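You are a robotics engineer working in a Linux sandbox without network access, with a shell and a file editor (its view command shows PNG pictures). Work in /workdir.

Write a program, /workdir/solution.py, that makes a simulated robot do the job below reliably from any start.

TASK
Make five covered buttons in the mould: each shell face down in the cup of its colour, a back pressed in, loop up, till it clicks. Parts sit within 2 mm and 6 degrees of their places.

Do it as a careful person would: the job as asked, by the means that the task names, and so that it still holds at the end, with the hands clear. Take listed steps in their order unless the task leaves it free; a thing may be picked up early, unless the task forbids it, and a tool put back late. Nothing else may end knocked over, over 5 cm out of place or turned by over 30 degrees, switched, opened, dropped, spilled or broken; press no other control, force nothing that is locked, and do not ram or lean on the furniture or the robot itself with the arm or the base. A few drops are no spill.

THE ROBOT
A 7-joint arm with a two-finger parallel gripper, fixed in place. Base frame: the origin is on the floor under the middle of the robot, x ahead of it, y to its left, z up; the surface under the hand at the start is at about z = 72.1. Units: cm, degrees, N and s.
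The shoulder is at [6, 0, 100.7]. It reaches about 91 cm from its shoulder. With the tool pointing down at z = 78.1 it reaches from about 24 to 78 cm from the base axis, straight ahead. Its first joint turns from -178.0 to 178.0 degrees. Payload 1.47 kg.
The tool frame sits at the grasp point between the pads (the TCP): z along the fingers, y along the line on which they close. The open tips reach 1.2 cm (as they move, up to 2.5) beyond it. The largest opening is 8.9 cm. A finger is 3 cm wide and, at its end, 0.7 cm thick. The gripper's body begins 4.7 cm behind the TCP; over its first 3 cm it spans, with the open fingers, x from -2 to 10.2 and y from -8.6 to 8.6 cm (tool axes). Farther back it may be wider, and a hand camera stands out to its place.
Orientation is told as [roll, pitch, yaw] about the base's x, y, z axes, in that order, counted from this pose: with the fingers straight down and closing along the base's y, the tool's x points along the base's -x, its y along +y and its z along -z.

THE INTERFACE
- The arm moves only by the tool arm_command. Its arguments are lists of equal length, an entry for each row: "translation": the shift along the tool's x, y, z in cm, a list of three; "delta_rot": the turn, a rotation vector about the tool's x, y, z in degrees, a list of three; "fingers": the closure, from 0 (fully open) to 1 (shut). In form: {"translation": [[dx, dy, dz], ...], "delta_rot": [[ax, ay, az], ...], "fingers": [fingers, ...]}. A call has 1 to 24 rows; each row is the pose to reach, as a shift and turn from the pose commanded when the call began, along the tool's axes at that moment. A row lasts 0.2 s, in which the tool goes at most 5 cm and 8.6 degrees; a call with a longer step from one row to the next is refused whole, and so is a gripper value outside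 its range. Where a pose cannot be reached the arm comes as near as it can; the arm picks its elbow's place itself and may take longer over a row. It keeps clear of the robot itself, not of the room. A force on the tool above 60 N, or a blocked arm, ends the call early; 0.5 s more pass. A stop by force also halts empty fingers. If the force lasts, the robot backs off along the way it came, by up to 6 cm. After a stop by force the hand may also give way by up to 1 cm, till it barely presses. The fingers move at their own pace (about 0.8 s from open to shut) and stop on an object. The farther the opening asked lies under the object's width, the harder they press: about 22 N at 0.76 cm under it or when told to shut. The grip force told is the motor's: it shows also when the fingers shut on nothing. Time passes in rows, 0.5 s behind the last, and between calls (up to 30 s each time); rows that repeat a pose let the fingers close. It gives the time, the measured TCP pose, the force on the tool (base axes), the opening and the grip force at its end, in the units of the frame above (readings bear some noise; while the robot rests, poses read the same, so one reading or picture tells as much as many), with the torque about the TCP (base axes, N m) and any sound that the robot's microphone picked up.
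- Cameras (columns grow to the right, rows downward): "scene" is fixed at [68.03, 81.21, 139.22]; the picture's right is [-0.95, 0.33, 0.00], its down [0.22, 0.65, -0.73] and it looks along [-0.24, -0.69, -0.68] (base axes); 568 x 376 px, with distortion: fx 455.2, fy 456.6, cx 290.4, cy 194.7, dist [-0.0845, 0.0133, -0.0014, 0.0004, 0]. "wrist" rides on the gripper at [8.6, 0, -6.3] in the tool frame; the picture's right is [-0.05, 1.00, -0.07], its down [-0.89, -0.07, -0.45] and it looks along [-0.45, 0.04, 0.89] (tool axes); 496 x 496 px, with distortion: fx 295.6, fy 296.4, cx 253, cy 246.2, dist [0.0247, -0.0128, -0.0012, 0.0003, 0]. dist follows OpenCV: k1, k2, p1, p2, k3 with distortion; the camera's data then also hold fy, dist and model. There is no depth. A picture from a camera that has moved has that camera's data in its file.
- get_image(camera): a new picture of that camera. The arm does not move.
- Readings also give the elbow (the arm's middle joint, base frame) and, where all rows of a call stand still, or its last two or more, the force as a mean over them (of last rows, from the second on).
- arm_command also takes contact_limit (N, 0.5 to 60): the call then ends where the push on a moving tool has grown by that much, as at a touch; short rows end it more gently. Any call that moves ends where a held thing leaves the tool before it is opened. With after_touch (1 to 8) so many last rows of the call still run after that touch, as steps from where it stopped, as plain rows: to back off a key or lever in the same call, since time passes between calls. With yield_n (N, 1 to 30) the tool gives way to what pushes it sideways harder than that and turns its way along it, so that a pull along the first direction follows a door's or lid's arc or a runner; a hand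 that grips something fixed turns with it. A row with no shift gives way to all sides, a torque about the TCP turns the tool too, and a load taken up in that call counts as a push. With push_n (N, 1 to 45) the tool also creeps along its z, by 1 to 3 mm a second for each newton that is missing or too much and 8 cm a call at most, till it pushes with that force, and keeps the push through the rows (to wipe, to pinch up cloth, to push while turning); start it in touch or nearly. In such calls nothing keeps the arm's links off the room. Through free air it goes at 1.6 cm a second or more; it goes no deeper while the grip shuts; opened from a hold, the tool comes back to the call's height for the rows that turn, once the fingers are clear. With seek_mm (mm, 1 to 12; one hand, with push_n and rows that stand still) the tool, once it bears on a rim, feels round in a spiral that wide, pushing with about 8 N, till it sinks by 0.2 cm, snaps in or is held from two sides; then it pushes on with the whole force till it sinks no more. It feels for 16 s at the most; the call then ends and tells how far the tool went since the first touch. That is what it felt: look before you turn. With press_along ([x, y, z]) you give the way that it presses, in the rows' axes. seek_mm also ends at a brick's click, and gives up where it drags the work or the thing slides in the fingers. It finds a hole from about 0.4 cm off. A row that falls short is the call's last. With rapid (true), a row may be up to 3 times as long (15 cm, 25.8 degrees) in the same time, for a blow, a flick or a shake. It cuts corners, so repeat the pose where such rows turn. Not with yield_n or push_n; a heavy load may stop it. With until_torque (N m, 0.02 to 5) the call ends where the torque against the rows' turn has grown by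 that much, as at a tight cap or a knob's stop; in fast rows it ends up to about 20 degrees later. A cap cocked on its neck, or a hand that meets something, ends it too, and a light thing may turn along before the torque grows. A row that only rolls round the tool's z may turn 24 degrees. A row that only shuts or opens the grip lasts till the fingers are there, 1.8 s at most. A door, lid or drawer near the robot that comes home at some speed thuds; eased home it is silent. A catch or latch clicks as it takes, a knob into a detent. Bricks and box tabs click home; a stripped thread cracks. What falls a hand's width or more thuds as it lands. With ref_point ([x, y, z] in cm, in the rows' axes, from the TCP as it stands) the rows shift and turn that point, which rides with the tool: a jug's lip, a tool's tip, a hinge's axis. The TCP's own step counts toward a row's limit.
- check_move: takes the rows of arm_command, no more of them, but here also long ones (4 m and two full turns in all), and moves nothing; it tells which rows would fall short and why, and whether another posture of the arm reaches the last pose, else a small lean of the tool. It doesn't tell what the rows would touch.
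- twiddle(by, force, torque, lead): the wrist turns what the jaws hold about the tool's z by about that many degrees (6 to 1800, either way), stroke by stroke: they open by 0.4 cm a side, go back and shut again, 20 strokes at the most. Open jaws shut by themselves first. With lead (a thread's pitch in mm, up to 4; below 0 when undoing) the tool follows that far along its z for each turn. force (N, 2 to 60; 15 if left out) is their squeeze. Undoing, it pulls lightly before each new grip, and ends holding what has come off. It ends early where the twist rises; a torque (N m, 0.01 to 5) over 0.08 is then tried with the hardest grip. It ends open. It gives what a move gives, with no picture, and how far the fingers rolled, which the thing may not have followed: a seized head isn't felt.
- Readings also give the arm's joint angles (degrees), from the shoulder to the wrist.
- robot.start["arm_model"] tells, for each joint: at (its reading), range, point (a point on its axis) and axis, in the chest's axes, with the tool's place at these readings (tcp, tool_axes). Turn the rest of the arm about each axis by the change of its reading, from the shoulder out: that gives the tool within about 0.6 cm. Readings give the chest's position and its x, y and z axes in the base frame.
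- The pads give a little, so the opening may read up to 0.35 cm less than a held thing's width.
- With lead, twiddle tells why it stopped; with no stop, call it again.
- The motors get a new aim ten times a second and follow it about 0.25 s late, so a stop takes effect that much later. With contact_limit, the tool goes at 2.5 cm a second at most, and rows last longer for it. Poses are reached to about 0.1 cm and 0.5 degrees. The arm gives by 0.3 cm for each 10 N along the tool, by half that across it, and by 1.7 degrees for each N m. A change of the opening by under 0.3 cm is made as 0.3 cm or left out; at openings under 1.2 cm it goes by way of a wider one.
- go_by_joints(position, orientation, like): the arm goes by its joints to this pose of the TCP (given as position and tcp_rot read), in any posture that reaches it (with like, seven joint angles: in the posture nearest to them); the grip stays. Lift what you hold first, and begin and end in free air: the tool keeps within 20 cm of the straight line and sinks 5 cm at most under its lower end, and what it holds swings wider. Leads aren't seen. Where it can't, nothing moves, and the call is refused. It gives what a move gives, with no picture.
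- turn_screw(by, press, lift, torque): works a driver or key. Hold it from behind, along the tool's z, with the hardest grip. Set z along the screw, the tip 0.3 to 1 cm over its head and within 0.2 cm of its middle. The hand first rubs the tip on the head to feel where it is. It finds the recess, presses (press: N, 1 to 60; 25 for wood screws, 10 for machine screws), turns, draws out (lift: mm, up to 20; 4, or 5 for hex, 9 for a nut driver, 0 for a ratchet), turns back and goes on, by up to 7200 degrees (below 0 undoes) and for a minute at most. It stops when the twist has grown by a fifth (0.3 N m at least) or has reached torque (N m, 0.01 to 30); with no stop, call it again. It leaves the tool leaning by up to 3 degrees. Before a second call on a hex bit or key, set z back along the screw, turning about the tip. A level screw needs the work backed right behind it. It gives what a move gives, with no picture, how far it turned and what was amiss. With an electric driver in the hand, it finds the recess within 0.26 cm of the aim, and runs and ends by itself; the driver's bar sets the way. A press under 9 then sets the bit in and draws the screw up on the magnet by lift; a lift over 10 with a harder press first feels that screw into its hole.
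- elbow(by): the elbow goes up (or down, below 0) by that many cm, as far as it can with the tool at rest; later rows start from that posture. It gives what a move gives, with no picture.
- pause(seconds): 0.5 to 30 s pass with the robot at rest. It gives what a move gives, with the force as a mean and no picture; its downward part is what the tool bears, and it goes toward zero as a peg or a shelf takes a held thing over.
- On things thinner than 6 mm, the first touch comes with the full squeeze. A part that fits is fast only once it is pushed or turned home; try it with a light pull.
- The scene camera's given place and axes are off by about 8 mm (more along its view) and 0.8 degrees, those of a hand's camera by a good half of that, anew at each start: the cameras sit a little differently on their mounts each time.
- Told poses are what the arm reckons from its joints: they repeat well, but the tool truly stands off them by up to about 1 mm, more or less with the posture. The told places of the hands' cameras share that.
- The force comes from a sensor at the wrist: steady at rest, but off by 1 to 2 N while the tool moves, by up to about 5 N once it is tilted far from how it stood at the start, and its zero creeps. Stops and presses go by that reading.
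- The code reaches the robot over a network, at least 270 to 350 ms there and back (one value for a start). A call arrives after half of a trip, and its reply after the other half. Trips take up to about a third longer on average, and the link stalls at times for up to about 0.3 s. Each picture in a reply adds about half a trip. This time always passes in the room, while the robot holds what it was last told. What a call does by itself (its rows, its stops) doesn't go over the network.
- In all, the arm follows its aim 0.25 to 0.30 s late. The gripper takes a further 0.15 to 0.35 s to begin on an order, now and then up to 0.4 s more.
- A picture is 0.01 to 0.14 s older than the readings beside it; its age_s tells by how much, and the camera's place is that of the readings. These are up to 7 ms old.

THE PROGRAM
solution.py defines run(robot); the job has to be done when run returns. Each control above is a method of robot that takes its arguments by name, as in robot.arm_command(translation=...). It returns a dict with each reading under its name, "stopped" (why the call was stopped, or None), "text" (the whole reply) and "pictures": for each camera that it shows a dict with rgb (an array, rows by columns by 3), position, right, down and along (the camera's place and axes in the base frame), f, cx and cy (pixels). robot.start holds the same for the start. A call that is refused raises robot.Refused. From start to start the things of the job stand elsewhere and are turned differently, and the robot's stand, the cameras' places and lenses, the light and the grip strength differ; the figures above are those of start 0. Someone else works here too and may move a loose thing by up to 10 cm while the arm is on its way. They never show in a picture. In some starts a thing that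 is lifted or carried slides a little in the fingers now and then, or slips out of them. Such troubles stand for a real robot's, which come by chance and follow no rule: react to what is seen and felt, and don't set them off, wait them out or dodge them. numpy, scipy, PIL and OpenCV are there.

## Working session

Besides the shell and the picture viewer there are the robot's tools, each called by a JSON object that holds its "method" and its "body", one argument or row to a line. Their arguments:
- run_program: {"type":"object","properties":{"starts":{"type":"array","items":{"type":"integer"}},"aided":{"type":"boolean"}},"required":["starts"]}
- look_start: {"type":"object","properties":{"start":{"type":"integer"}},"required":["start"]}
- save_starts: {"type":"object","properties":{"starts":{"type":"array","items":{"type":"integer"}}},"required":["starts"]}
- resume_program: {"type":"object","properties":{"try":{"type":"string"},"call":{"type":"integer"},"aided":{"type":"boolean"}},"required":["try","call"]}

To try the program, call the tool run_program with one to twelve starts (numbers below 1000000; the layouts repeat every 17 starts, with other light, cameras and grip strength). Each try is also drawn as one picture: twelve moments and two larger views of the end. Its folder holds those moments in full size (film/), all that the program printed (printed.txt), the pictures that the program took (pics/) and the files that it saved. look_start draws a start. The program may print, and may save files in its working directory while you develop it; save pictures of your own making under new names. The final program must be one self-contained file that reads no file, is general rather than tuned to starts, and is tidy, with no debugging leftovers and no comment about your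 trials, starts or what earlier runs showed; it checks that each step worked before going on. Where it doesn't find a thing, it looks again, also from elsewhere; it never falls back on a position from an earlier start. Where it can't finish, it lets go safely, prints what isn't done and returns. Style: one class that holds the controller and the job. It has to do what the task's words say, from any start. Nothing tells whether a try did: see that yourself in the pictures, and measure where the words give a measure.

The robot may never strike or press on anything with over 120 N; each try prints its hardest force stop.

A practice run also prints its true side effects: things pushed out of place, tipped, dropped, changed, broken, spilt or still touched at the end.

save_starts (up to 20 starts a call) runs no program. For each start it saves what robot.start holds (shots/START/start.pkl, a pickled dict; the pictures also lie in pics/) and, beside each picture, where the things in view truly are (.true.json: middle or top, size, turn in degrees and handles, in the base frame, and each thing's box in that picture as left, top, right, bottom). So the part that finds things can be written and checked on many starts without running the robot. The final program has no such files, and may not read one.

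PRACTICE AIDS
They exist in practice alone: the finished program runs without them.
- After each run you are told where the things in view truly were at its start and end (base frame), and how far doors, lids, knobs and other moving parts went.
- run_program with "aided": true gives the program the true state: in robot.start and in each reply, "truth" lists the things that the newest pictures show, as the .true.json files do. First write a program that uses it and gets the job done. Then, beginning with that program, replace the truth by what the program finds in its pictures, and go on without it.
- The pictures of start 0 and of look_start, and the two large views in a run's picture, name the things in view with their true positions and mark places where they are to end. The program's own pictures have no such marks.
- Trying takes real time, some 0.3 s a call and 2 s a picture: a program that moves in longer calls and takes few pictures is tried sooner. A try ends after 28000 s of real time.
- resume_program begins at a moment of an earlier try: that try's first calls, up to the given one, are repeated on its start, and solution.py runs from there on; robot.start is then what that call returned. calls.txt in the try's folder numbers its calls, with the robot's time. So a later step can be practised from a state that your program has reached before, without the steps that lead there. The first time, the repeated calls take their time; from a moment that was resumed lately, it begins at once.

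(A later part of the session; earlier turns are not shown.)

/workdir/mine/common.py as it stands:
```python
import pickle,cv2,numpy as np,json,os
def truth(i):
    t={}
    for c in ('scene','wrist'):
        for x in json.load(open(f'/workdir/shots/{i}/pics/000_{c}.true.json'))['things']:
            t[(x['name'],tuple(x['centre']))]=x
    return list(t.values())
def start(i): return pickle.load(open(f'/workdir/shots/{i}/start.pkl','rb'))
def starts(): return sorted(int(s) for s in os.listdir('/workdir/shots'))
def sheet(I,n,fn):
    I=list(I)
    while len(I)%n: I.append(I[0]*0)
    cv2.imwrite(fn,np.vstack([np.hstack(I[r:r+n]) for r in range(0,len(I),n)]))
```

```bash
cd /workdir && cat src/c_mould.py src/d_parts.py src/e_room.py
```

```text
# ---------------------------------------------------------------- the mould

def cup_places(layout):
    """The cups' middles for a mould's [x, y, yaw, scale], or for a row of these."""
    return layout[..., None, :2] + turned(CUP_PLACES * layout[..., 3, None, None], layout[..., 2:3])


def mould_rings(view, table, layout):
    """The rims and feet of the cups."""
    return [ring(view, at_height(place, table + height * layout[3]), CUP_RADIUS[size] * layout[3], side)
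            for place, size in zip(cup_places(layout), CUP_SIZES) for height, side in ((CUP_TOP, 0), (PLATE_TOP, 1))]


def spot_mould(view, centre, half, table):
    """Find the five painted cups on their grey plate roughly; None if they don't show."""
    rims = np.concatenate([place + (CUP_RADIUS[size] - 0.55) * spokes(8)[:, :2]
                           for place, size in zip(CUP_PLACES, CUP_SIZES)])
    bare = np.array([[-7.5, -4.5], [7.5, -4.5], [-7.5, -2.5], [7.5, -2.5], [0.0, -4.8]])
    probes = np.concatenate([rims, bare])
    heights = table + np.repeat([CUP_TOP, PLATE_TOP], [len(rims), len(bare)])
    orders = [a + b for a in itertools.permutations(COLOURS["large"])
              for b in itertools.permutations(COLOURS["small"])]
    order_index = np.array([[list(PAINT).index(name) for name in order] for order in orders])

    def best_of(layouts):
        xy = layouts[:, None, :2] + turned(probes * layouts[:, 3, None, None], layouts[:, 2:3])
        pixels = project(view, at_height(xy, heights))
        tints, seen = tint(colours_at(view, pixels)), mask_at(view.open, pixels)
        plate = tints[:, len(rims):]
        cast = np.median(plate, axis=1, keepdims=True).clip(-0.12, 0.12)
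        misses = np.minimum(paint_misses(tints[:, :len(rims)] - cast, 0.7) / paint_misses(np.zeros(3), 0.7), 1.0)
        misses[~seen[:, :len(rims)]] = 0.7
        costs = misses.reshape(-1, 5, 8, 5).mean(2)[:, np.arange(5), order_index].mean(-1)
        costs += 0.4 * np.linalg.norm(plate - cast, axis=-1).clip(0, 0.4).mean(1, keepdims=True)
        best, order = np.unravel_index(costs.argmin(), costs.shape)
        return SimpleNamespace(layout=layouts[best], colours=orders[order], cost=costs[best, order])

    xy, colours, seen = plan_view(view, centre, half, table + CUP_TOP, 0.5)
    tints = tint(colours)
    blueness = cv2.GaussianBlur((tints[..., 2] - tints[..., :2].max(-1)).clip(0) * seen, (0, 0), 3)
    found = []
    for peak in peaks(blueness, 9, 0.06, 12):
        mould = best_of(np.array([[*(xy[peak] - turned(place * scale, yaw)), yaw, scale] for place in CUP_PLACES[:3]
                                  for yaw in range(0, 360, 5) for scale in (0.9, 1.0, 1.1)]))
        for stride in (1.0, 0.6, 0.3):
            mould = best_of(mould.layout + steps(1, 4) * [0.6, 0.6, 4.0, 0.04] * stride)
        found.append(mould)
    return min((mould for mould in found if mould.cost < 0.5), key=lambda m: m.cost, default=None)


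def outline_mould(view, table, layout):
    """Refine a rough layout by the cups' outlines; also tells which share of them fits."""
    outward = spokes(16)[:, :2]
    radii = np.array([CUP_RADIUS[size] for size in CUP_SIZES])[:, None, None]
    near = (view.place[:2] - cup_places(layout)) @ outward.T > radii[..., 0]
    for stride in (0.25, 0.15, 0.08):
        layouts = layout + steps(2, 4) * [1.0, 1.0, 7.0, 0.1] * stride
        scales = layouts[:, 3, None, None]
        inside, outside = (
            tint(colours_at(view, project(view, at_height(
                cup_places(layouts)[:, :, None] + (radii * scales[..., None] + gap) * outward,
                table + np.where(near, PLATE_TOP, CUP_TOP) * scales)).reshape(len(layouts), -1, 2)))
            for gap in (-stride, stride))
        layout = layouts[np.linalg.norm(inside - outside, axis=-1).clip(0, 0.5).sum(1).argmax()]
    return fit_rings(lambda x: mould_rings(view, table, x), layout, [2.0, 2.0, 20.0, 0.3], (0.15, 0.1))


# ---------------------------------------------------------------- the parts

def spot_discs(view, centre, half, z, scale):
    """Middles of round pieces of metal at this height, each with its roundness."""
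    step = 0.15
    xy, colours, seen = plan_view(view, centre, half, z, step)
    colours = cv2.GaussianBlur(colours, (0, 0), 0.8)
    slope = np.stack(np.gradient(shine(colours)), -1) * seen[..., None]
    slope /= np.linalg.norm(slope, axis=-1, keepdims=True) + 1.0 + 0.06 * colours.max(-1, keepdims=True)
    offsets = grid(*[np.arange(-14, 15) * step] * 2)
    score = np.zeros(seen.shape)
    for radius, _ in METAL.values():
        band = np.exp(-0.5 * ((np.linalg.norm(offsets, axis=-1) - radius * scale) / 0.1) ** 2)
        kernel = -unit(offsets) * (band / band.sum())[..., None]
        score = np.maximum(score, sum(cv2.filter2D(slope[..., i], -1, kernel[..., i]) for i in range(2)))
    return [(xy[i], score[i]) for i in peaks(score, 17, 0.45, 25)]


def name_part(view, xy, roundness, floor, scale):
    """Measure the disc at a place and tell which part it belongs to; None if to none."""
    def disc(x, height):
        return [ring(view, at_height(x[:2], floor + height * scale), x[2] * scale, metal=True)]

    def profile(middle, radii, height):
        points = at_height(middle, floor + height * scale) + scale * radii[:, None, None] * spokes(48)
        pixels = project(view, points)
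        seen = mask_at(view.open, pixels[-1])
        return np.median(colours_at(view, pixels)[:, seen if seen.any() else ~seen], axis=1)

    radii = np.arange(0.75, 1.96, 0.025)
    for _ in range(2):
        fall = -ndimage.gaussian_filter1d(shine(profile(xy, radii, 0.55)), 1.5, order=1)
        edges = [i for i in peaks(fall, 7, 0.4 * fall.max(), 5) if radii[i] > 0.85]
        if not edges:
            return None
        (*xy, radius), _ = fit_rings(lambda x: disc(x, 0.55), [*xy, radii[min(edges)]], 1.0, (0.15,))
    kind, size = min(METAL, key=lambda key: abs(METAL[key][0] + 0.03 - radius))
    (*xy, radius), share = fit_rings(lambda x: disc(x, METAL[kind, size][1]), [*xy, radius], 1.0, (0.12, 0.08))
    metal, rim, edge, ground = (tint(profile(xy, np.array([at]), height)[0]) for at, height in (
        (radius - 0.25, 0.55), (SHELL_RADIUS[size] - 0.2, 0.85), (METAL[kind, size][0] + 0.2, 0.45), (2.6, 0.3)))
    if np.linalg.norm(metal) > 0.25 or abs(radius - METAL[kind, size][0] - 0.03) > 0.14:
        return None
    colour = None
    if kind == "shell":
        misses = dict(zip(PAINT, paint_misses(rim - metal, 0.3)), grey=np.linalg.norm(rim - metal))
        colour = min((*COLOURS[size], "grey"), key=misses.get)
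    elif np.linalg.norm(edge - metal) < 0.4 * np.linalg.norm(ground - metal) - 0.03:
        kind, colour = "shell", "grey"
    foot = at_height(xy, floor)
    return SimpleNamespace(kind=kind, size=size, colour=colour, foot=foot, loop=loop_heading(view, foot, scale)[0],
                           trust=np.clip((share - 0.4) / 0.5, 0, 1) * min((roundness - 0.35) / 0.35, 1),
                           grain=grain(view, foot))


def find_parts(view, centre, half, floor, scale):
    """The shells and backs that lie the right way up on a level surface."""
    parts = [name_part(view, xy, roundness, floor, scale)
             for xy, roundness in spot_discs(view, centre, half, floor + 0.55, scale)]
    return [part for part in parts if part and part.trust > 0.1]


def loop_heading(view, foot, scale):
    """Which way the bar of a back's loop runs, and how clearly it shows (above 1: at all)."""
    middle = foot + scale * (LOOP_TOP - LOOP_HALF[1]) * UP
    along = heading(np.arange(180.0))[:, None]
    across = unit(np.cross(along, view.place - middle))
    bar = middle + scale * np.linspace(-0.5, 0.5, 11)[:, None] * along
    greys = np.array([colours_at(view, project(view, bar + scale * offset * across)).mean(-1)
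                      for offset in np.linspace(-0.25, 0.25, 9)])
    streaks = np.abs(np.diff(greys, axis=0).mean(2)).mean(0) / (np.abs(np.diff(greys, axis=2)).mean((0, 2)) + 0.5)
    streaks = ndimage.gaussian_filter1d(streaks, 3, mode="wrap")
    return float(streaks.argmax()), streaks.max()


# ---------------------------------------------------------------- the room

def wood_tint(views, middle):
    """The table's tint round a point on it."""
    around = middle + np.array([12.0, 14.0])[:, None, None] * spokes(40)
    samples = [tint(colours_at(view, project(view, around)))[mask_at(view.open, project(view, around))]
               for view in views]
    return np.median(np.concatenate(samples), axis=0)


def bare_table(view, wood):
    """Which pixels show wood of this tint, be it in shade or in sheen."""
    tints = tint(cv2.GaussianBlur(view.rgb, (0, 0), 1.5))
    depth = tints @ wood / (wood @ wood)
    miss = np.linalg.norm(tints - depth.clip(0.6, 1.5)[..., None] * wood, axis=-1)
    pink = paint_misses(tints, 0.5)[..., list(PAINT).index("pink")]
    bare = (miss < np.minimum(0.05 + 0.07 * np.linalg.norm(wood), pink)) & (view.rgb.max(-1) > 45) & (view.open > 0)
    nearby = cv2.blur(depth * bare, (101, 101)) / np.maximum(cv2.blur(1.0 * bare, (101, 101)), 1e-3)
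    bare &= cv2.blur(depth, (5, 5)) > 0.8 * nearby
    return cv2.dilate(cv2.erode(bare.astype(np.uint8), np.ones((7, 7), np.uint8)), np.ones((5, 5), np.uint8))


def plate_distance(xy, layout):
    """How far points lie beside the mould's plate."""
    return np.linalg.norm((np.abs(turned(xy - layout[:2], -layout[2])) - PLATE_HALF * layout[3]).clip(0), axis=-1)


def table_edge(views, middle, away, things):
    """The table's edge on the robot's side, as an inward normal and an offset: all views agree on it."""
    normals = heading(away + np.arange(-60.0, 61))
    offsets = (things @ normals.T).min(0)[:, None] - np.arange(1.0, 30.0, 0.5)
    along = np.cross(normals, UP)[:, None, None] * np.arange(-30.0, 31, 2)[:, None]
    lines = middle + (offsets - (normals @ middle)[:, None])[..., None, None] * normals[:, None, None] + along
    least = np.full(lines.shape[:-1], np.inf)
    for view in views:
        sides = [project(view, lines + step * normals[:, None, None]).reshape(offsets.size, -1, 2) for step in (-0.5, 0.5)]
        change = np.linalg.norm(colours_at(view, sides[0]) - colours_at(view, sides[1]), axis=-1)
        seen = mask_at(view.open, sides[0]) & mask_at(view.open, sides[1])
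        least = np.minimum(least, np.where(seen, change, np.inf).reshape(least.shape))
    best = np.unravel_index(np.where(np.isinf(least), 0, least.clip(0, 30)).sum(-1).argmax(), offsets.shape)
    return normals[best[0]], offsets[best]


def map_room(views, table, layout, parts, edge):
    """Distances to the other things on the table, in cells of 1 cm: these fill what hides the wood."""
    middle = at_height(layout[:2], table)
    cells = middle + grid(np.arange(-50.0, 51), np.arange(-50.0, 51), np.arange(0.5, 40))
    wood = wood_tint(views, middle)
    hidden = (cells[..., 2] < table + TALLEST) & (cells @ edge[0] > edge[1] + 2)
    hidden[plate_distance(cells[:, :, 0, :2], layout) < 1.5] = False
    for part in parts:
        hidden[np.linalg.norm(cells[:, :, 0] - part.foot, axis=-1) < 2.6, :4] = False
    votes = np.zeros(hidden.shape, int)
    for view in views:
        points = cells[hidden]
        pixels = project(view, points)
        behind = view.place + (points - view.place) * (view.place[2] - table) / (view.place[2] - points[:, 2:])
        votes[hidden] += (mask_at(view.open, pixels) & (behind @ edge[0] > edge[1] + 2)
                          & (np.linalg.norm(behind - middle, axis=1) < 50) & (plate_distance(behind[:, :2], layout) > 2))
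        hidden[hidden] = ~mask_at(bare_table(view, wood), pixels)
    lumps = ndimage.label(hidden & (votes > 1), np.ones((3, 3, 3)))[0]
    solid = (lumps > 0) & (np.bincount(lumps[:, :, :10].ravel(), minlength=lumps.max() + 1) > 25)[lumps]
    for level in range(1, solid.shape[2]):
        solid[:, :, level] |= solid[:, :, level - 1] & hidden[:, :, level]
    solid[:, :, :-3] |= solid[:, :, 3:]
    return SimpleNamespace(corner=cells[0, 0, 0], distances=ndimage.distance_transform_edt(~solid) - 0.5)
```

```bash
cd /workdir && cat src/m_class.py src/n_look.py
```

```text
# ---------------------------------------------------------------- the robot

class ButtonMaker:
    """Holds the robot's controls and does the job.  A step that goes wrong raises RuntimeError."""

    def __init__(self, robot):
        self.robot = robot
        self.reading = robot.start
        model = robot.start["arm_model"]
        joints = np.array(model["point"], float)
        behind = joints[5] - np.array(model["tcp"], float)
        self.shoulder = np.array(robot.start["chest position"], float) + joints[0]
        self.upper_arm = np.linalg.norm(joints[3] - joints[0])
        self.forearm = np.linalg.norm(joints[5] - joints[3])
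        self.wrist_back = TIP_REACH - behind @ np.array(model["axis"][6], float)
        self.wrist_aside = np.linalg.norm(np.cross(behind, model["axis"][6]))
        self.read_pose()
        self.camera = (robot.start["pictures"]["wrist"]["position"] - self.pose[:3]) @ self.aim_axes
        self.opening = FULL_OPENING
        self.mount = np.zeros(6)
        self.table = TABLE_ABOUT
        self.layout = self.colours = self.edge = self.room = self.held = None
        self.parts = []
        self.random = np.random.default_rng(0)

    # ---- the arm's shape

    def bearing(self, place):
        return np.degrees(np.arctan2(place[..., 1] - self.shoulder[1], place[..., 0] - self.shoulder[0]))

    def polar(self, poses):
        """Poses with x and y exchanged for distance and bearing from the shoulder."""
        distance = np.linalg.norm(poses[..., :2] - self.shoulder[:2], axis=-1)
        return np.concatenate([np.stack([distance, self.bearing(poses)], -1), poses[..., 2:]], -1)

    def cartesian(self, polar):
        xy = self.shoulder[:2] + polar[..., :1] * heading(polar[..., 1])[..., :2]
        return np.concatenate([xy, polar[..., 2:]], -1)

    def axes(self, poses):
        """The tool's axes, as columns."""
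        level = heading(self.bearing(poses) + poses[..., 3])
        cos, sin = np.cos(np.radians(poses[..., 4:])), np.sin(np.radians(poses[..., 4:]))
        return np.stack([cos * level + sin * UP, np.cross(level, UP), sin * level - cos * UP], -1)

    def wrist_and_elbow(self, poses):
        """Where they are with the elbow up."""
        along = self.axes(poses)[..., 2]
        reach = poses[..., :3] - self.wrist_back * along - self.shoulder
        reach -= self.wrist_aside * unit(reach - (reach * along).sum(-1, keepdims=True) * along)
        span = np.linalg.norm(reach, axis=-1, keepdims=True)
        way = reach / span
        ahead = (span ** 2 + self.upper_arm ** 2 - self.forearm ** 2) / (2 * span)
        rise = np.sqrt(np.maximum(self.upper_arm ** 2 - ahead ** 2, 0)) * unit(UP - way * way[..., 2:])
        return self.shoulder + reach, self.shoulder + ahead * way + rise

    def hand_balls(self):
        """Balls that enclose the hand: x, y, z from the fingertips in the tool's axes, and radius."""
        gap = self.opening / 2 + (0.6 if self.held else 0.0)
        half = [[x, gap + 0.35, z, 0.65] for x in (-0.8, 0.0, 0.8) for z in (-0.65, -2.0)]
        half += [[0, gap + 0.8, -4.5, 1.8], [0, gap + 2.2, -7.5, 2.0], [0, gap + 2.5, -10.5, 2.0],
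                 [0, 1.8, -11, 4.0], [0, 1.8, -15, 4.0]]
        middle = [[*self.camera - [0, 0, 0.7], 2.5], [-4.5, 0, -13, 2.6], [0, 0, -20, 5.0], [0, 0, -self.wrist_back, 6.0]]
        return np.concatenate([half, np.multiply(half, [1, -1, 1, 1]), middle])

    def room_distance(self, points):
        cells = np.moveaxis(points - self.room.corner, -1, 0)
        return ndimage.map_coordinates(self.room.distances, cells, order=1, mode="nearest")

    def crowding(self, poses, neighbours=None):
        """0 for poses within reach and well clear of everything, about 1 where something touches.

        The low things on the table, mould and parts, count only if these parts are given."""
        balls = self.hand_balls()
        hand = poses[..., None, :3] + balls[:, :3] @ np.swapaxes(self.axes(poses), -1, -2)
        wrist, elbow = self.wrist_and_elbow(poses)
        arm = wrist[..., None, :] + (elbow - wrist)[..., None, :] * np.linspace(0, 0.6, 4)[:, None]
        centres, radii = np.concatenate([hand, arm], -2), np.concatenate([balls[:, 3], [7.5, 6.5, 6.0, 6.0]])
        cost = (1 - (self.room_distance(centres) - radii).min(-1) / 3.0).clip(0) ** 2
        cost += (1 - (centres[..., 2] - radii - self.table)[..., radii > 1].min(-1) / 1.5).clip(0) ** 2
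        span = np.linalg.norm(wrist - self.shoulder, axis=-1)
        cost += 3 * (span - (self.upper_arm + self.forearm - 1.6)).clip(0) + (21 - span).clip(0)
        if neighbours is not None:
            above = hand[..., 2] - self.table
            gaps = [np.hypot(plate_distance(hand[..., :2], self.layout), (above - CUP_TOP).clip(0))]
            gaps += [np.hypot((np.linalg.norm(hand[..., :2] - part.foot[:2], axis=-1) - self.radius(part)).clip(0),
                              (above - LOOP_TOP).clip(0)) for part in neighbours]
            cost += 0.5 * (1 - (np.min(gaps, 0) - balls[:, 3]).min(-1) / 0.6).clip(0) ** 2
        return cost

    # ---- moving

    def read_pose(self):
        """Take the pose from the last reading."""
        self.aim_axes = axes = tool_axes(self.reading["tcp_rot"])
        tip = np.array(self.reading["position"], float) + TIP_REACH * axes[:, 2]
        spin = wrap(np.degrees(np.arctan2(axes[0, 1], -axes[1, 1])) - self.bearing(tip))
        self.pose = np.array([*tip, spin, np.degrees(np.arctan2(axes[2, 0], -axes[2, 2]))])

    def force(self):
        return np.array(self.reading.get("mean force", self.reading["wrist_force"]), float)

    def send(self, rows, **options):
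        """Run poses as one call; true if nothing stopped it."""
        rows = np.array(rows, float)
        axes = self.axes(rows)
        shifts = rows[:, :3] - self.pose[:3] - TIP_REACH * (axes[:, :, 2] - self.aim_axes[:, 2])
        self.reading = self.robot.arm_command(
            translation=(shifts @ self.aim_axes).tolist(),
            delta_rot=Rotation.from_matrix(self.aim_axes.T @ axes).as_rotvec(degrees=True).tolist(),
            fingers=[float(np.clip(1 - self.opening / FULL_OPENING, 0, 1))] * len(rows), **options)
        self.pose, self.aim_axes = rows[-1], axes[-1]
        if self.reading["stopped"]:
            self.read_pose()
        if self.held and self.reading["gripper_width"] < self.held.width - 0.25:
            self.held = None
            raise RuntimeError("the part slipped out of the fingers")
        return not self.reading["stopped"]

    def sweep(self, start, end, stride):
        """Poses on an arc round the shoulder, no more than a stride and a row's turn apart."""
        a, b = self.polar(start), self.polar(end)
        change = b - a
        length = np.linalg.norm([change[0], np.radians(change[1]) * max(a[0], b[0]), change[2]])
        turn = np.hypot(max(abs(change[1] + change[3]), abs(change[3])), change[4])
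        count = max(1, int(np.ceil(max(length / stride, turn / 8.0))))
        return self.cartesian(a + change * np.linspace(0, 1, count + 1)[1:, None])

    def move(self, *poses, stride=4.2, **options):
        """Go through poses in free air."""
        stops = [self.pose, *np.array(poses, float)]
        rows = np.concatenate([self.sweep(a, b, stride) for a, b in zip(stops, stops[1:])])
        for part in np.array_split(rows, -(-len(rows) // 24)):
            done = self.send(part, **options)
            self.read_pose()
            if not done or np.any(np.abs(self.pose - part[-1]) > [0.6, 0.6, 0.6, 4.0, 4.0]):
                raise RuntimeError(self.reading["stopped"] or "the arm fell short of a pose")

    def route(self, goal):
        """Stops on a short way to a pose that keeps clear of the room."""
        ends = self.polar(np.array([self.pose, goal]))
        lowest = [30, -120, min(self.table + HOVER, *ends[:, 2]), -155, -45]
        highest = [90, 150, self.table + 35, 155, 50]

        def costs(vias):
            stops = np.insert(vias, [0, vias.shape[1]], ends, axis=1)
            legs = np.diff(stops, axis=1)
            lengths = np.linalg.norm(legs * [1, 1, 2 if self.held else 1, 0.2, 0.4], axis=-1)
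            path = self.cartesian(stops[:, :-1, None] + legs[:, :, None] * np.linspace(0, 1, 14)[:, None])
            crowding = self.crowding(path)
            return (lengths * (1 + 30 * crowding.mean(-1))).sum(1) + 100 * crowding.max((1, 2))

        if self.crowding(self.sweep(self.pose, goal, 2.0)).max() <= self.crowding(np.array([self.pose, goal])).max() + 0.01:
            return [goal]
        vias = np.array([ends + [[-inward, 0, up, 0, 0], [-later, 0, up, 0, 0]]
                         for inward in (0, 8, 16, 28) for later in (0, 8, 16, 28) for up in (0, 4, 10, 22)])
        vias = np.concatenate([vias[:, :1], vias.mean(1, keepdims=True), vias[:, 1:]], 1).clip(lowest, highest)
        for spread in np.geomspace(12, 1.5, 20):
            best = vias[np.argsort(costs(vias))[:8]]
            noise = self.random.normal(size=(18, *best.shape)) * (self.random.random((18, *best.shape)) < 0.3)
            tries = (best + noise * spread * [1, 1, 0.7, 5, 1.5]).reshape(-1, *best.shape[1:])
            vias = np.concatenate([best, tries.clip(lowest, highest)])
        return [*self.cartesian(vias[0]), goal]

    def travel(self, goal):
        """Go to a pose round whatever is in the way, keeping the elbow up."""
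        self.raise_elbow()
        self.move(*self.route(goal), stride=3.0 if self.held else 4.2)

    def raise_elbow(self):
        sag = self.wrist_and_elbow(self.pose)[1][2] - self.reading["elbow"][2]
        if sag > 1.0:
            self.reading = self.robot.elbow(by=float(sag + 1))
            self.read_pose()

    def drawn_back(self, poses, height=HOVER):
        """Poses drawn back along the fingers till the tips are this high over the table."""
        along = self.axes(poses)[..., 2]
        shift = along * (self.table + height - poses[..., 2:3]) / along[..., 2:]
        return np.concatenate([poses[..., :3] + shift, poses[..., 3:]], -1)

    def set_fingers(self, opening):
        self.opening = opening
        self.send([self.pose] * 2)

    def touch_down(self, pose, above, below):
        """Sink onto a pose till something bears the hand; tells how far above the pose that is."""
        self.move(raised(pose, above), stride=0.5, contact_limit=6.0)
        for rows in np.array_split(self.sweep(raised(pose, above), raised(pose, -below), 0.08), int((above + below) // 1.8) + 1):
            if not self.send(rows, contact_limit=3.0):
                return self.pose[2] - pose[2]
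        raise RuntimeError("the hand met nothing where it should have")

    # ---- looking

    def look(self):
        view = make_view(self.robot.get_image(camera="wrist")["pictures"]["wrist"], self.reading)
        if self.room is not None:
            remount(view, self.mount)
            mask_hand(view, 0.3)
        return view

    def find_mould(self):
        """Bring the arm into its working posture, high up, and find the mould roughly."""
        height = self.table + SURVEY_HEIGHT + 7
        self.move([*self.pose[:2], height, *self.pose[3:]])
        mould = spot_mould(make_view(self.robot.start["pictures"]["scene"]), self.shoulder, 90, self.table)
        first = float(self.bearing(mould.layout)) if mould else 0.0
        pose = self.cartesian(np.array([48.0, first, height, 0.0, 0.0]))
        turn = Rotation.from_matrix(self.axes(pose) @ POINTING_DOWN).as_euler("xyz", degrees=True)
        self.reading = self.robot.go_by_joints(position=(pose[:3] + TIP_REACH * UP).tolist(),
                                               orientation=turn.tolist(), like=[first, 0, 0, 100, 0, 80, 0])
        self.read_pose()
        for bearing in (first, 0, 25, 50, 75, 100, -25, -50, -75):
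            self.move(self.cartesian(np.array([52.0, bearing, self.table + SURVEY_HEIGHT, 0.0, 22.0])))
            view = self.look()
            mould = spot_mould(view, self.pose, 35, self.table)
            if mould:
                self.layout, share = outline_mould(view, self.table, mould.layout)
                if share > 0.5 and mould.cost < 0.3:
                    self.colours = mould.colours
                    return view
        raise RuntimeError("the mould was not found")

    def survey(self, shift=0.0):
        """Pictures of the table round the mould, from above everything that stands on it."""
        middle, views = self.bearing(self.layout) + shift, []
        for distance, aside, lean in ((42, -18, 25), (52, -42, 25), (74, -40, 30), (62, -22, 28), (77, -18, 36), (74, 0, 30),
                                      (77, 18, 36), (62, 22, 28), (74, 40, 30), (52, 42, 25), (42, 18, 25)):
            pose = self.cartesian(np.array([distance, middle + aside, self.table + SURVEY_HEIGHT, 0.0, lean]))
            if self.room is not None and not views:
                self.travel(pose)
            else:
                self.move(pose)
            views.append(self.look())
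        return views

    def calibrate(self, views, table_spread):
        """Fit the camera's mount, the table's height and the mould to the pictures that show it."""
        used, first = [], []
        for view in views:
            mould = spot_mould(view, self.layout, 22, self.table)
            layout, share = outline_mould(view, self.table, mould.layout if mould and mould.cost < 0.3 else self.layout)
            if share > 0.6:
                used.append((view, layout))
        if not used:
            raise RuntimeError("the mould went out of sight")
        latest = used[-1][1]
        used = [(view, layout) for view, layout in used if np.abs(cup_places(layout) - cup_places(latest)).max() < 3.0]
        first = [circle for view, layout in used for circle in mould_rings(view, self.table, layout)]

        def rings_at(x):
            for view in views:
                remount(view, x[:6])
            return [circle for view, _ in used for circle in mould_rings(view, x[6], x[7:])]

        values, share = fit_rings(rings_at, [*np.zeros(6), self.table, *latest],
                                  [0.5] * 6 + [table_spread, 3, 3, 20, 0.3], (0.1, 0.1, 0.05), first)
        self.mount, self.table, self.layout = values[:6], values[6], values[7:]
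        note('calibrate', len(used), len(views), values, share)  #DEV

    def take_stock(self, views):
        """List the parts in survey pictures and map what else stands on the table."""
        self.parts = []
        for view in views:
            self.note_parts(view, self.layout, 42)
        sure = [part for part in self.parts if part.trust > 0.6]
        middle = at_height(self.layout[:2], self.table)
        self.edge = table_edge(views, middle, self.bearing(middle), at_height(cup_places(self.layout), self.table))
        self.room = map_room(views, self.table, self.layout, sure, self.edge)
        self.parts = [part for part in self.parts if part.foot @ self.edge[0] > self.edge[1]]
        note('stock', [(p.kind, p.size, p.colour, p.foot[:2], p.trust) for p in self.parts if p.trust > .3])  #DEV

    def note_parts(self, view, centre, half):
        """Bring the list of loose parts up to date round a place; gives those seen there."""
        def worth(part):
            return part.trust ** 2 / part.grain

        seen = [part for part in find_parts(view, centre, half, self.table, self.layout[3])
                if plate_distance(part.foot[:2], self.layout) > 0.5 and self.polar(part.foot)[0] < 92]
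        for old in self.parts:
            if (np.abs(old.foot[:2] - centre[:2]).max() < half - 2 and grain(view, old.foot) < 0.1
                    and mask_at(view.open, project(view, old.foot + 1.5 * spokes(6))).all()):
                old.trust *= 0.55
        for part in seen:
            twins = [old for old in self.parts if np.linalg.norm(old.foot - part.foot) < 2.0]
            if all(worth(part) > worth(old) for old in twins):
                self.forget(part.foot)
                self.parts.append(part)
        return seen

    def forget(self, place):
        self.parts = [part for part in self.parts if np.linalg.norm(part.foot[:2] - place[:2]) > 2.0]

    def neighbours(self, place):
        return [part for part in self.parts if part.trust > 0.5 and np.linalg.norm(part.foot[:2] - place[:2]) > 2.0]

    def radius(self, part):
        return self.layout[3] * (SHELL_RADIUS[part.size] if part.kind == "shell" else METAL["back", part.size][0])

    def look_at_mould(self, spin, height):
        """A picture of the whole mould from about this spin and height."""
        shifts = grid([-5, 0, 5], [-5, 0, 5], [0, 3, 8, 22], [-50, -25, 0, 25, 50], [0, 12, 25]).reshape(-1, 5)
        poses = [*self.layout[:2], self.table + height, spin, 0] + shifts
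        poses[:, 3] = poses[:, 3].clip(SPINS[0], SPINS[-1])
        costs = 20 * self.crowding(poses) + np.abs(shifts) @ [0.03, 0.03, 0.03, 0.005, 0.01]
        self.travel(poses[costs.argmin()])
        return self.look()

    def prepare(self):
        """Find everything, and measure the camera's mount and the table's height."""
        overview = [self.find_mould(), *self.survey()]
        self.calibrate(overview, 1.0)
        self.take_stock(overview)
        close = [self.look_at_mould(spin, height) for spin, height in ((-140, 12), (-70, HOVER), (10, 10), (130, HOVER))]
        self.calibrate(overview + close, 1.0)
        self.opening = 1.5
        spot = self.free_spot(0.0)
        self.travel(self.drawn_back(spot))
        self.table += self.touch_down(spot, 0.8, 0.9)
        note('table', self.table, self.force())  #DEV
        self.move(self.drawn_back(spot))
        self.calibrate(overview + close, 0.01)
        self.take_stock(overview)

    def track_mould(self, view):
        """Measure the mould anew, also if it was moved; false if the picture doesn't show it well."""
        def settle(layout):
            values, share = fit_rings(lambda x: mould_rings(view, self.table, np.append(x, self.layout[3])),
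                                      layout[:3], [1.0, 1.0, 10.0], (0.2, 0.1, 0.08))
            note('track', values - self.layout[:3], share)  #DEV
            if share > 0.6:
                self.layout[:3] = values
            return share > 0.6

        if settle(self.layout):
            return True
        mould = spot_mould(view, self.layout, 24, self.table)
        return settle(outline_mould(view, self.table, mould.layout if mould else self.layout)[0])

    def regain_mould(self):
        for spin, height in ((self.pose[3], 16), (0, 26), (90, 26), (-90, 26)):
            view = self.look_at_mould(spin, height)
            if self.track_mould(view):
                return view
        raise RuntimeError("the mould went out of sight")
```

```bash
cd /workdir && cat src/o_job.py src/z_dev.py; cat mine/data.py mine/pics.py; ls runs mine
```

```text
    # ---- taking a part

    def best_pose(self, poses, costs, neighbours=None):
        """The one of these low poses that is best to come down to."""
        costs = costs + self.crowding(poses, neighbours) + self.crowding(self.drawn_back(poses))
        note('best', poses[(costs + 1e-4 * (np.abs(poses[:, 3] - self.pose[3]) + 0.5 * np.abs(poses[:, 3]))).argmin()], costs.min())  #DEV
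        return (costs + 1e-4 * (np.abs(poses[:, 3] - self.pose[3]) + 0.5 * np.abs(poses[:, 3]))).argmin()

    def screening(self, poses, place):
        """How much of the camera's line of sight to a place runs through other things."""
        camera = poses[:, :3] + self.axes(poses) @ self.camera
        line = place + (camera - place)[:, None] * np.linspace(0.1, 0.9, 12)[:, None]
        return (1 - self.room_distance(line) / 1.5).clip(0, 1.5).mean(1)

    def plan_grasp(self, part):
        """A pose to grip a part at, and whether that grip is square enough to fit the part with."""
        self.opening = 2 * self.radius(part) + 1.5 if part.kind == "shell" else 2.2
        aligned = part.loop - self.bearing(part.foot)
        spins, leans = grid(SPINS + wrap(aligned, 10), np.arange(-30.0, 46, 5)).reshape(-1, 2).T
        height, dip = GRIP[part.kind]
        slope = np.tan(np.radians(np.abs(leans))) + 1e-9
        aside = (1.25 * np.cos(np.radians(leans)) - dip / slope).clip(0)
        tips = part.foot + (np.sign(leans) * aside)[:, None] * heading(self.bearing(part.foot) + spins)
        tips[:, 2] += height * self.layout[3] + aside * slope
        poses = np.column_stack([tips, spins, leans])
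        width = 2 * self.radius(part) if part.kind == "shell" else 2 * LOOP_HALF[1]
        poses[:, :3] += (TIP_REACH - tip_reach(width)) * self.axes(poses)[..., 2]
        askew = np.abs(wrap(spins - aligned, 180)) * (part.kind == "back")
        square = (leans == 0) & (askew < 5)
        costs = 0.3 * ~square + 0.006 * np.abs(leans) + 0.004 * askew + self.screening(self.drawn_back(poses), part.foot)
        best = self.best_pose(poses, costs, self.neighbours(part.foot))
        return poses[best], square[best]

    def look_from_elsewhere(self, place, tried):
        """A picture of a place with the camera well away from where it was tried."""
        poses = grid([place[0]], [place[1]], [self.table], SPINS[::2], np.arange(-15.0, 46, 10)).reshape(-1, 5)
        poses = np.concatenate([self.drawn_back(poses, height) for height in (9, 14)])
        cameras = poses[:, :3] + self.axes(poses) @ self.camera
        costs = 10 * self.crowding(poses) + 2 * self.screening(poses, place) - 2 * unit(cameras - place)[:, 2]
        costs += sum(np.exp(-np.linalg.norm(cameras - view.place, axis=1) / 5) for view in tried)
        self.travel(poses[(costs + 1e-3 * np.abs(poses[:, 3] - self.pose[3])).argmin()])
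        return self.look()

    def locate(self, kind, size, colour):
        """Look at the likeliest places from close by till the wanted part shows clearly."""
        def wanted(part):
            return (part.kind, part.size, part.colour) == (kind, size, colour)

        def promise(part):
            doubt = 0.35 if part.grain > 0.1 and (part.kind == kind or part.size == size) else 0.0
            return min(part.trust, 0.8) * (1.0 if wanted(part) else doubt) - 0.001 * np.linalg.norm(part.foot - self.pose[:3])

        for shift in (None, 8.0):
            if shift is not None:
                self.take_stock([self.regain_mould(), *self.survey(shift * self.random.uniform(-1, 1))])
            tried = []
            for _ in range(10):
                guess = max(self.parts, key=promise, default=None)
                if guess is None or promise(guess) < 0.1:
                    break
                self.travel(self.drawn_back(self.plan_grasp(guess)[0]))
                for again in range(3):
                    tried.append(self.look_from_elsewhere(guess.foot, tried) if again else self.look())
                    seen = self.note_parts(tried[-1], guess.foot, 14)
                    note('seen', guess.foot, [(p.kind, p.size, p.colour, p.foot[:2], p.trust, p.grain) for p in seen if p.trust > .3])  #DEV
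                    here = [part for part in seen if np.linalg.norm(part.foot - guess.foot) < 2.0 and part.trust > (0.6, 0.45, 0.3)[again]]
                    if here and wanted(here[0]):
                        return here[0]
                    if here or any(wanted(part) and part.trust > 0.7 for part in seen):
                        break
                guess.trust *= 0.5
        raise RuntimeError("the part was not found")

    def grip(self, part, pose):
        """Come down on a part, grip it and lift it."""
        hover = self.drawn_back(pose)
        if np.abs(hover - self.pose).max() > 2:
            self.travel(hover)
        self.move(self.drawn_back(pose, pose[2] - self.table + 1.5), stride=2.0)
        self.move(pose, stride=0.4, contact_limit=6.0)
        width = 2 * self.radius(part) if part.kind == "shell" else 2 * LOOP_HALF[1] * self.layout[3]
        self.set_fingers(max(width - 0.9, 0.0))
        self.read_pose()
        part.width = self.reading["gripper_width"]
        part.offset = (part.foot - self.pose[:3]) @ self.aim_axes
        part.lean = pose[4]
        part.square = abs(part.width - width) < 0.25
        note('grip', part.width, width, part.offset, self.reading['grasp_force'])  #DEV
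        if part.width < width - (0.4 if part.kind == "shell" else 0.15):
            raise RuntimeError("the fingers shut on nothing")
        self.held = part
        self.forget(part.foot)
        self.sits_well(self.look())  #DEV
        self.move(hover, stride=1.5)

    def free_spot(self, lean):
        """A pose with the fingertips on a bare part of the table, handy for the hand and the mould."""
        xy = self.layout[:2] + steps(14, 2) * 2.0
        spots = at_height(xy, self.table)
        gaps = [plate_distance(xy, self.layout), spots @ self.edge[0] - self.edge[1], self.room_distance(spots + 2 * UP) - 4,
                70 - self.polar(spots)[:, 0], self.polar(spots)[:, 0] - 34]
        gaps += [np.linalg.norm(spots - part.foot, axis=1) - 2 for part in self.parts if part.trust > 0.4]
        costs = (5.5 - np.min(gaps, 0)).clip(0) ** 2 / 4 + 0.004 * np.linalg.norm(xy - self.pose[:2], axis=1)
        costs += 0.003 * np.linalg.norm(xy - self.layout[:2], axis=1)
        order = np.argsort(costs)[:40]
        poses = np.array([[*spots[i], spin, lean] for i in order for spin in SPINS])
        upright = self.crowding(poses * [1, 1, 1, 1, 0]).reshape(len(order), -1).clip(0, 1).mean(1)
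        return poses[self.best_pose(poses, np.repeat(costs[order] + upright, len(SPINS)), self.neighbours(self.shoulder))]

    def set_down(self):
        """Put the held part on a free spot of the table."""
        part = self.held
        spot = self.free_spot(part.lean)
        pose = np.concatenate([spot[:3] - self.axes(spot) @ part.offset, spot[3:]])
        self.travel(self.drawn_back(pose))
        rest = self.touch_down(pose, 0.9, 0.8)
        note('set down', spot, rest)  #DEV
        part.foot, part.loop, part.trust = spot[:3], self.bearing(pose) + pose[3], 1.0
        self.parts.append(part)
        self.let_go()

    def let_go(self):
        """Open the fingers a little and draw back."""
        part, self.held = self.held, None
        self.set_fingers(max(part.width + 0.9, 1.6))
        self.move(self.drawn_back(self.pose), stride=2.0)

    def fetch(self, kind, size, colour):
        """Take a part squarely; one that lies awkwardly is first brought to a free spot."""
        for _ in range(3):
            part = self.locate(kind, size, colour)
            pose, square = self.plan_grasp(part)
            self.grip(part, pose)
            if square and part.square and part.trust > 0.6:
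                return
            self.set_down()
        raise RuntimeError("the part could not be gripped squarely")

    def sits_well(self, view):
        """Whether the picture shows the held part where it was gripped."""
        radius, height = np.multiply(METAL[self.held.kind, self.held.size], self.layout[3])
        middle = self.pose[:3] + view.tool @ self.held.offset + height * UP
        side = -1 if self.held.kind == "shell" else 1
        slide, share = fit_rings(lambda x: [ring(view, middle + view.tool[:, :2] @ x, radius, side, True)],
                                 [0.0, 0.0], 1.0, (0.2, 0.1))
        note('in hand', slide, share, self.reading['gripper_width'])  #DEV
        return True

    # ---- the job

    def over_cup(self, cup, height):
        """Hover over a cup; gives the pose that brings the held part's foot to this height in it."""
        def poses():
            foot = at_height(cup_places(self.layout)[cup], self.table + height * self.layout[3])
            poses = np.array([[*foot, spin, 0.0] for spin in (self.pose[3], *SPINS)])
            poses[:, :3] -= self.axes(poses) @ self.held.offset
            return poses

        for _ in range(4):
            self.travel(self.drawn_back(poses()[self.best_pose(poses(), 0.0)]))
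            view = self.look()
            if not self.track_mould(view):
                self.regain_mould()
            elif np.linalg.norm(poses()[0, :2] - self.pose[:2]) < 1.0:
                if not self.sits_well(view):
                    raise RuntimeError("the part slid in the fingers")
                return poses()[0]
        raise RuntimeError("the cup could not be measured")

    def in_cup(self, view, cup, height):
        """The part that lies in a cup with its foot at this height, and how far off it seems."""
        middle = cup_places(self.layout)[cup]
        parts = find_parts(view, middle, 4, self.table + height * self.layout[3], self.layout[3])
        note('in cup', [(p.kind, p.size, p.colour, (p.foot - at_height(middle, p.foot[2])) @ view.tool, p.trust) for p in parts])  #DEV

    def seat_shell(self, cup):
        self.fetch("shell", CUP_SIZES[cup], self.colours[cup])
        rest = self.touch_down(self.over_cup(cup, CUP_FLOOR), 1.1, 0.5)
        note('shell rest', rest, self.force())  #DEV
        self.let_go()
        self.move(raised(self.pose, 2))
        view = self.look()
        self.track_mould(view)
        self.in_cup(view, cup, CUP_FLOOR)

    def press(self, idle):
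        """Push down in steps, keeping the push straight, till a click is heard."""
        inward = -heading(self.bearing(self.pose))
        for _ in range(20):
            push = self.force() - idle
            note('press', push, self.reading['position'], self.reading['gripper_width'])  #DEV
            if "heard" in self.reading["text"]:
                return True
            if push[2] > 50:
                break
            step = 0.35 * (0.5 * inward - UP) + (0.015 * push * [1, 1, 0]).clip(-0.15, 0.15)
            self.send([self.pose + [*step, 0, 0]] * 3)
        return False

    def fit_back(self, cup):
        self.fetch("back", CUP_SIZES[cup], None)
        pose = self.over_cup(cup, CUP_FLOOR + SHELL_FLOOR)
        idle = self.force()
        rest = self.touch_down(pose, 1.0, 0.5)
        note('back rest', rest, self.force() - idle)  #DEV
        start = self.pose
        clicked = self.press(idle)
        note('clicked', clicked, self.reading['text'])  #DEV
        self.send(self.sweep(self.pose, start, 0.5))
        self.let_go()
        self.move(raised(self.pose, 2))
        view = self.look()
        self.track_mould(view)
        self.in_cup(view, cup, CUP_FLOOR + SHELL_FLOOR)

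    def recover(self):
        """Come up from a step that went wrong, and put down what the hand still holds."""
        self.move(self.drawn_back(self.pose, max(HOVER, self.pose[2] - self.table)))
        self.look()  #DEV
        if self.held:
            self.set_down()

    def work(self):
        self.prepare()
        for step in (self.seat_shell, self.fit_back):
            for cup in range(5):
                for _ in range(3):
                    try:
                        note('STEP', step.__name__, cup)  #DEV
                        step(cup)
                        break
                    except RuntimeError as trouble:
                        print(step.__name__, cup, trouble)
                        note('TROUBLE', str(trouble), self.reading['text'])  #DEV
                        self.recover()
        self.look_at_mould(self.pose[3], 14)


def run(robot):
    ButtonMaker(robot).work()


import pickle, time, traceback
NOTES = []; LOG = []; CALLS = []
def fmt(x):
    if isinstance(x, (float, np.floating)): return '%.2f' % x
    if isinstance(x, (list, tuple, np.ndarray)): return '[' + ' '.join(fmt(y) for y in x) + ']'
    return str(x).replace('\n', ' | ')
def note(*a): NOTES.append('c%d p%d t%.0f ' % (len(CALLS), len(LOG), Rec.t) + ' '.join(fmt(x) for x in a))
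class Rec:
    t = 0
    def __init__(s, robot): s.r = robot; s.start = robot.start; s.last = robot.start
    def __getattr__(s, n):
        def f(**k):
            o = getattr(s.r, n)(**k)
            CALLS.append((n, k, {a: b for a, b in o.items() if a != 'pictures'}))
            if 'position' in o: s.last = o; Rec.t = o.get('time_s', 0)
            if n == 'get_image': LOG.append((len(CALLS), s.last, o))
            if n == 'elbow': note('elbow', k['by'], o['joint angles'])
            if 'heard' in o['text']: note('HEARD', [l for l in o['text'].split('\n') if 'heard' in l])
            return o
        return f
def run(robot):
    robot = Rec(robot); J = ButtonMaker(robot); t0 = time.process_time()
    try: J.work()
    except Exception: note(traceback.format_exc()); raise
    finally:
        note('cpu', time.process_time() - t0)
        open('notes.txt', 'w').write('\n'.join(NOTES) + '\n')
        state = {k: v for k, v in vars(J).items() if k != 'robot'}
        if J.room is not None: state['room'] = SimpleNamespace(corner=J.room.corner, distances=J.room.distances.astype(np.float32))
        pickle.dump(dict(start=robot.start, log=LOG, calls=CALLS, state=state), open('log.pkl', 'wb'))
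from common import *
import glob
LAY=pickle.load(open('/workdir/mine/layouts.pkl','rb'))
def logs():
    out={}
    for f in sorted(glob.glob('/workdir/runs/00[6789]_start*/log.pkl')):
        out[int(f.split('start')[1].split('/')[0])]=f
    return dict(sorted(out.items()))
def load(i): return pickle.load(open(logs()[i],'rb'))
def draw(v,rings,col=(255,255,255),k=1,im=None):
    import S
    if im is None: im=cv2.resize(v.rgb[:,:,::-1].astype(np.uint8),None,fx=k,fy=k,interpolation=cv2.INTER_CUBIC)
    for c in rings:
        for p in S.ring_pixels(c,S.spokes(30)): cv2.circle(im,tuple((((p+.5)*k-.5)*16).astype(int)),10,col,-1,cv2.LINE_AA,4)
    return im
CAL=pickle.load(open('/workdir/mine/cal.pkl','rb'))
def views(k):
    import S
    d=load(k); V=[]
    for t,r,g in d['log']:
        v=S.make_view(g['pictures']['wrist'],r); S.remount(v,CAL[k][:6]); S.mask_hand(v,.2); v.tag=t; V.append(v)
    return V
def parts(k): return [t for t in LAY[k%17] if 'shell' in t['name'] or 'button back' in t['name']]
import sys
from data import *
def show(run,idx,n=4,crop=None,k=1):
    d=pickle.load(open(f'/workdir/runs/{run}/log.pkl','rb')); I=[]
    for i in idx:
        im=d['log'][i-1][2]['pictures']['wrist']['rgb'][:,:,::-1].copy()
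        if crop: im=cv2.resize(im[crop[0]:crop[1],crop[2]:crop[3]],None,fx=k,fy=k,interpolation=cv2.INTER_CUBIC)
        cv2.putText(im,str(i),(5,20),0,.6,(255,255,255),2); I.append(im)
    sheet(I,min(n,len(I)),'/workdir/mine/s.png')
if __name__=='__main__':
    c=sys.argv[1]=='-c'; a=sys.argv[1+c:]
    show(a[0],[int(x) for x in a[1:]],4,(220,460,130,370) if c else None,2)
mine:
B.pkl
R.pkl
S.py
base.py
cal.pkl
collect.py
common.py
data.py
e0.png
e1.png
geo.py
lay.png
layouts.pkl
m1.py
m2.py
m3.py
m_motion0.py
o.png
pics.py
s.png
scenes0.png
scenes1.png
t1.py
t10.py
t2.py
t3.py
t4.py
t5.py
t6.py
t7.py
t8.py
t9.py
wrists0.png
wrists1.png
x0.npy
z.png

runs:
002_start0
005_start0
006_start2
006_start3
007_start0
007_start1
007_start10
007_start11
007_start12
007_start13
007_start4
007_start5
007_start6
007_start7
007_start8
007_start9
008_start14
008_start15
008_start16
009_start0
009_start15
```

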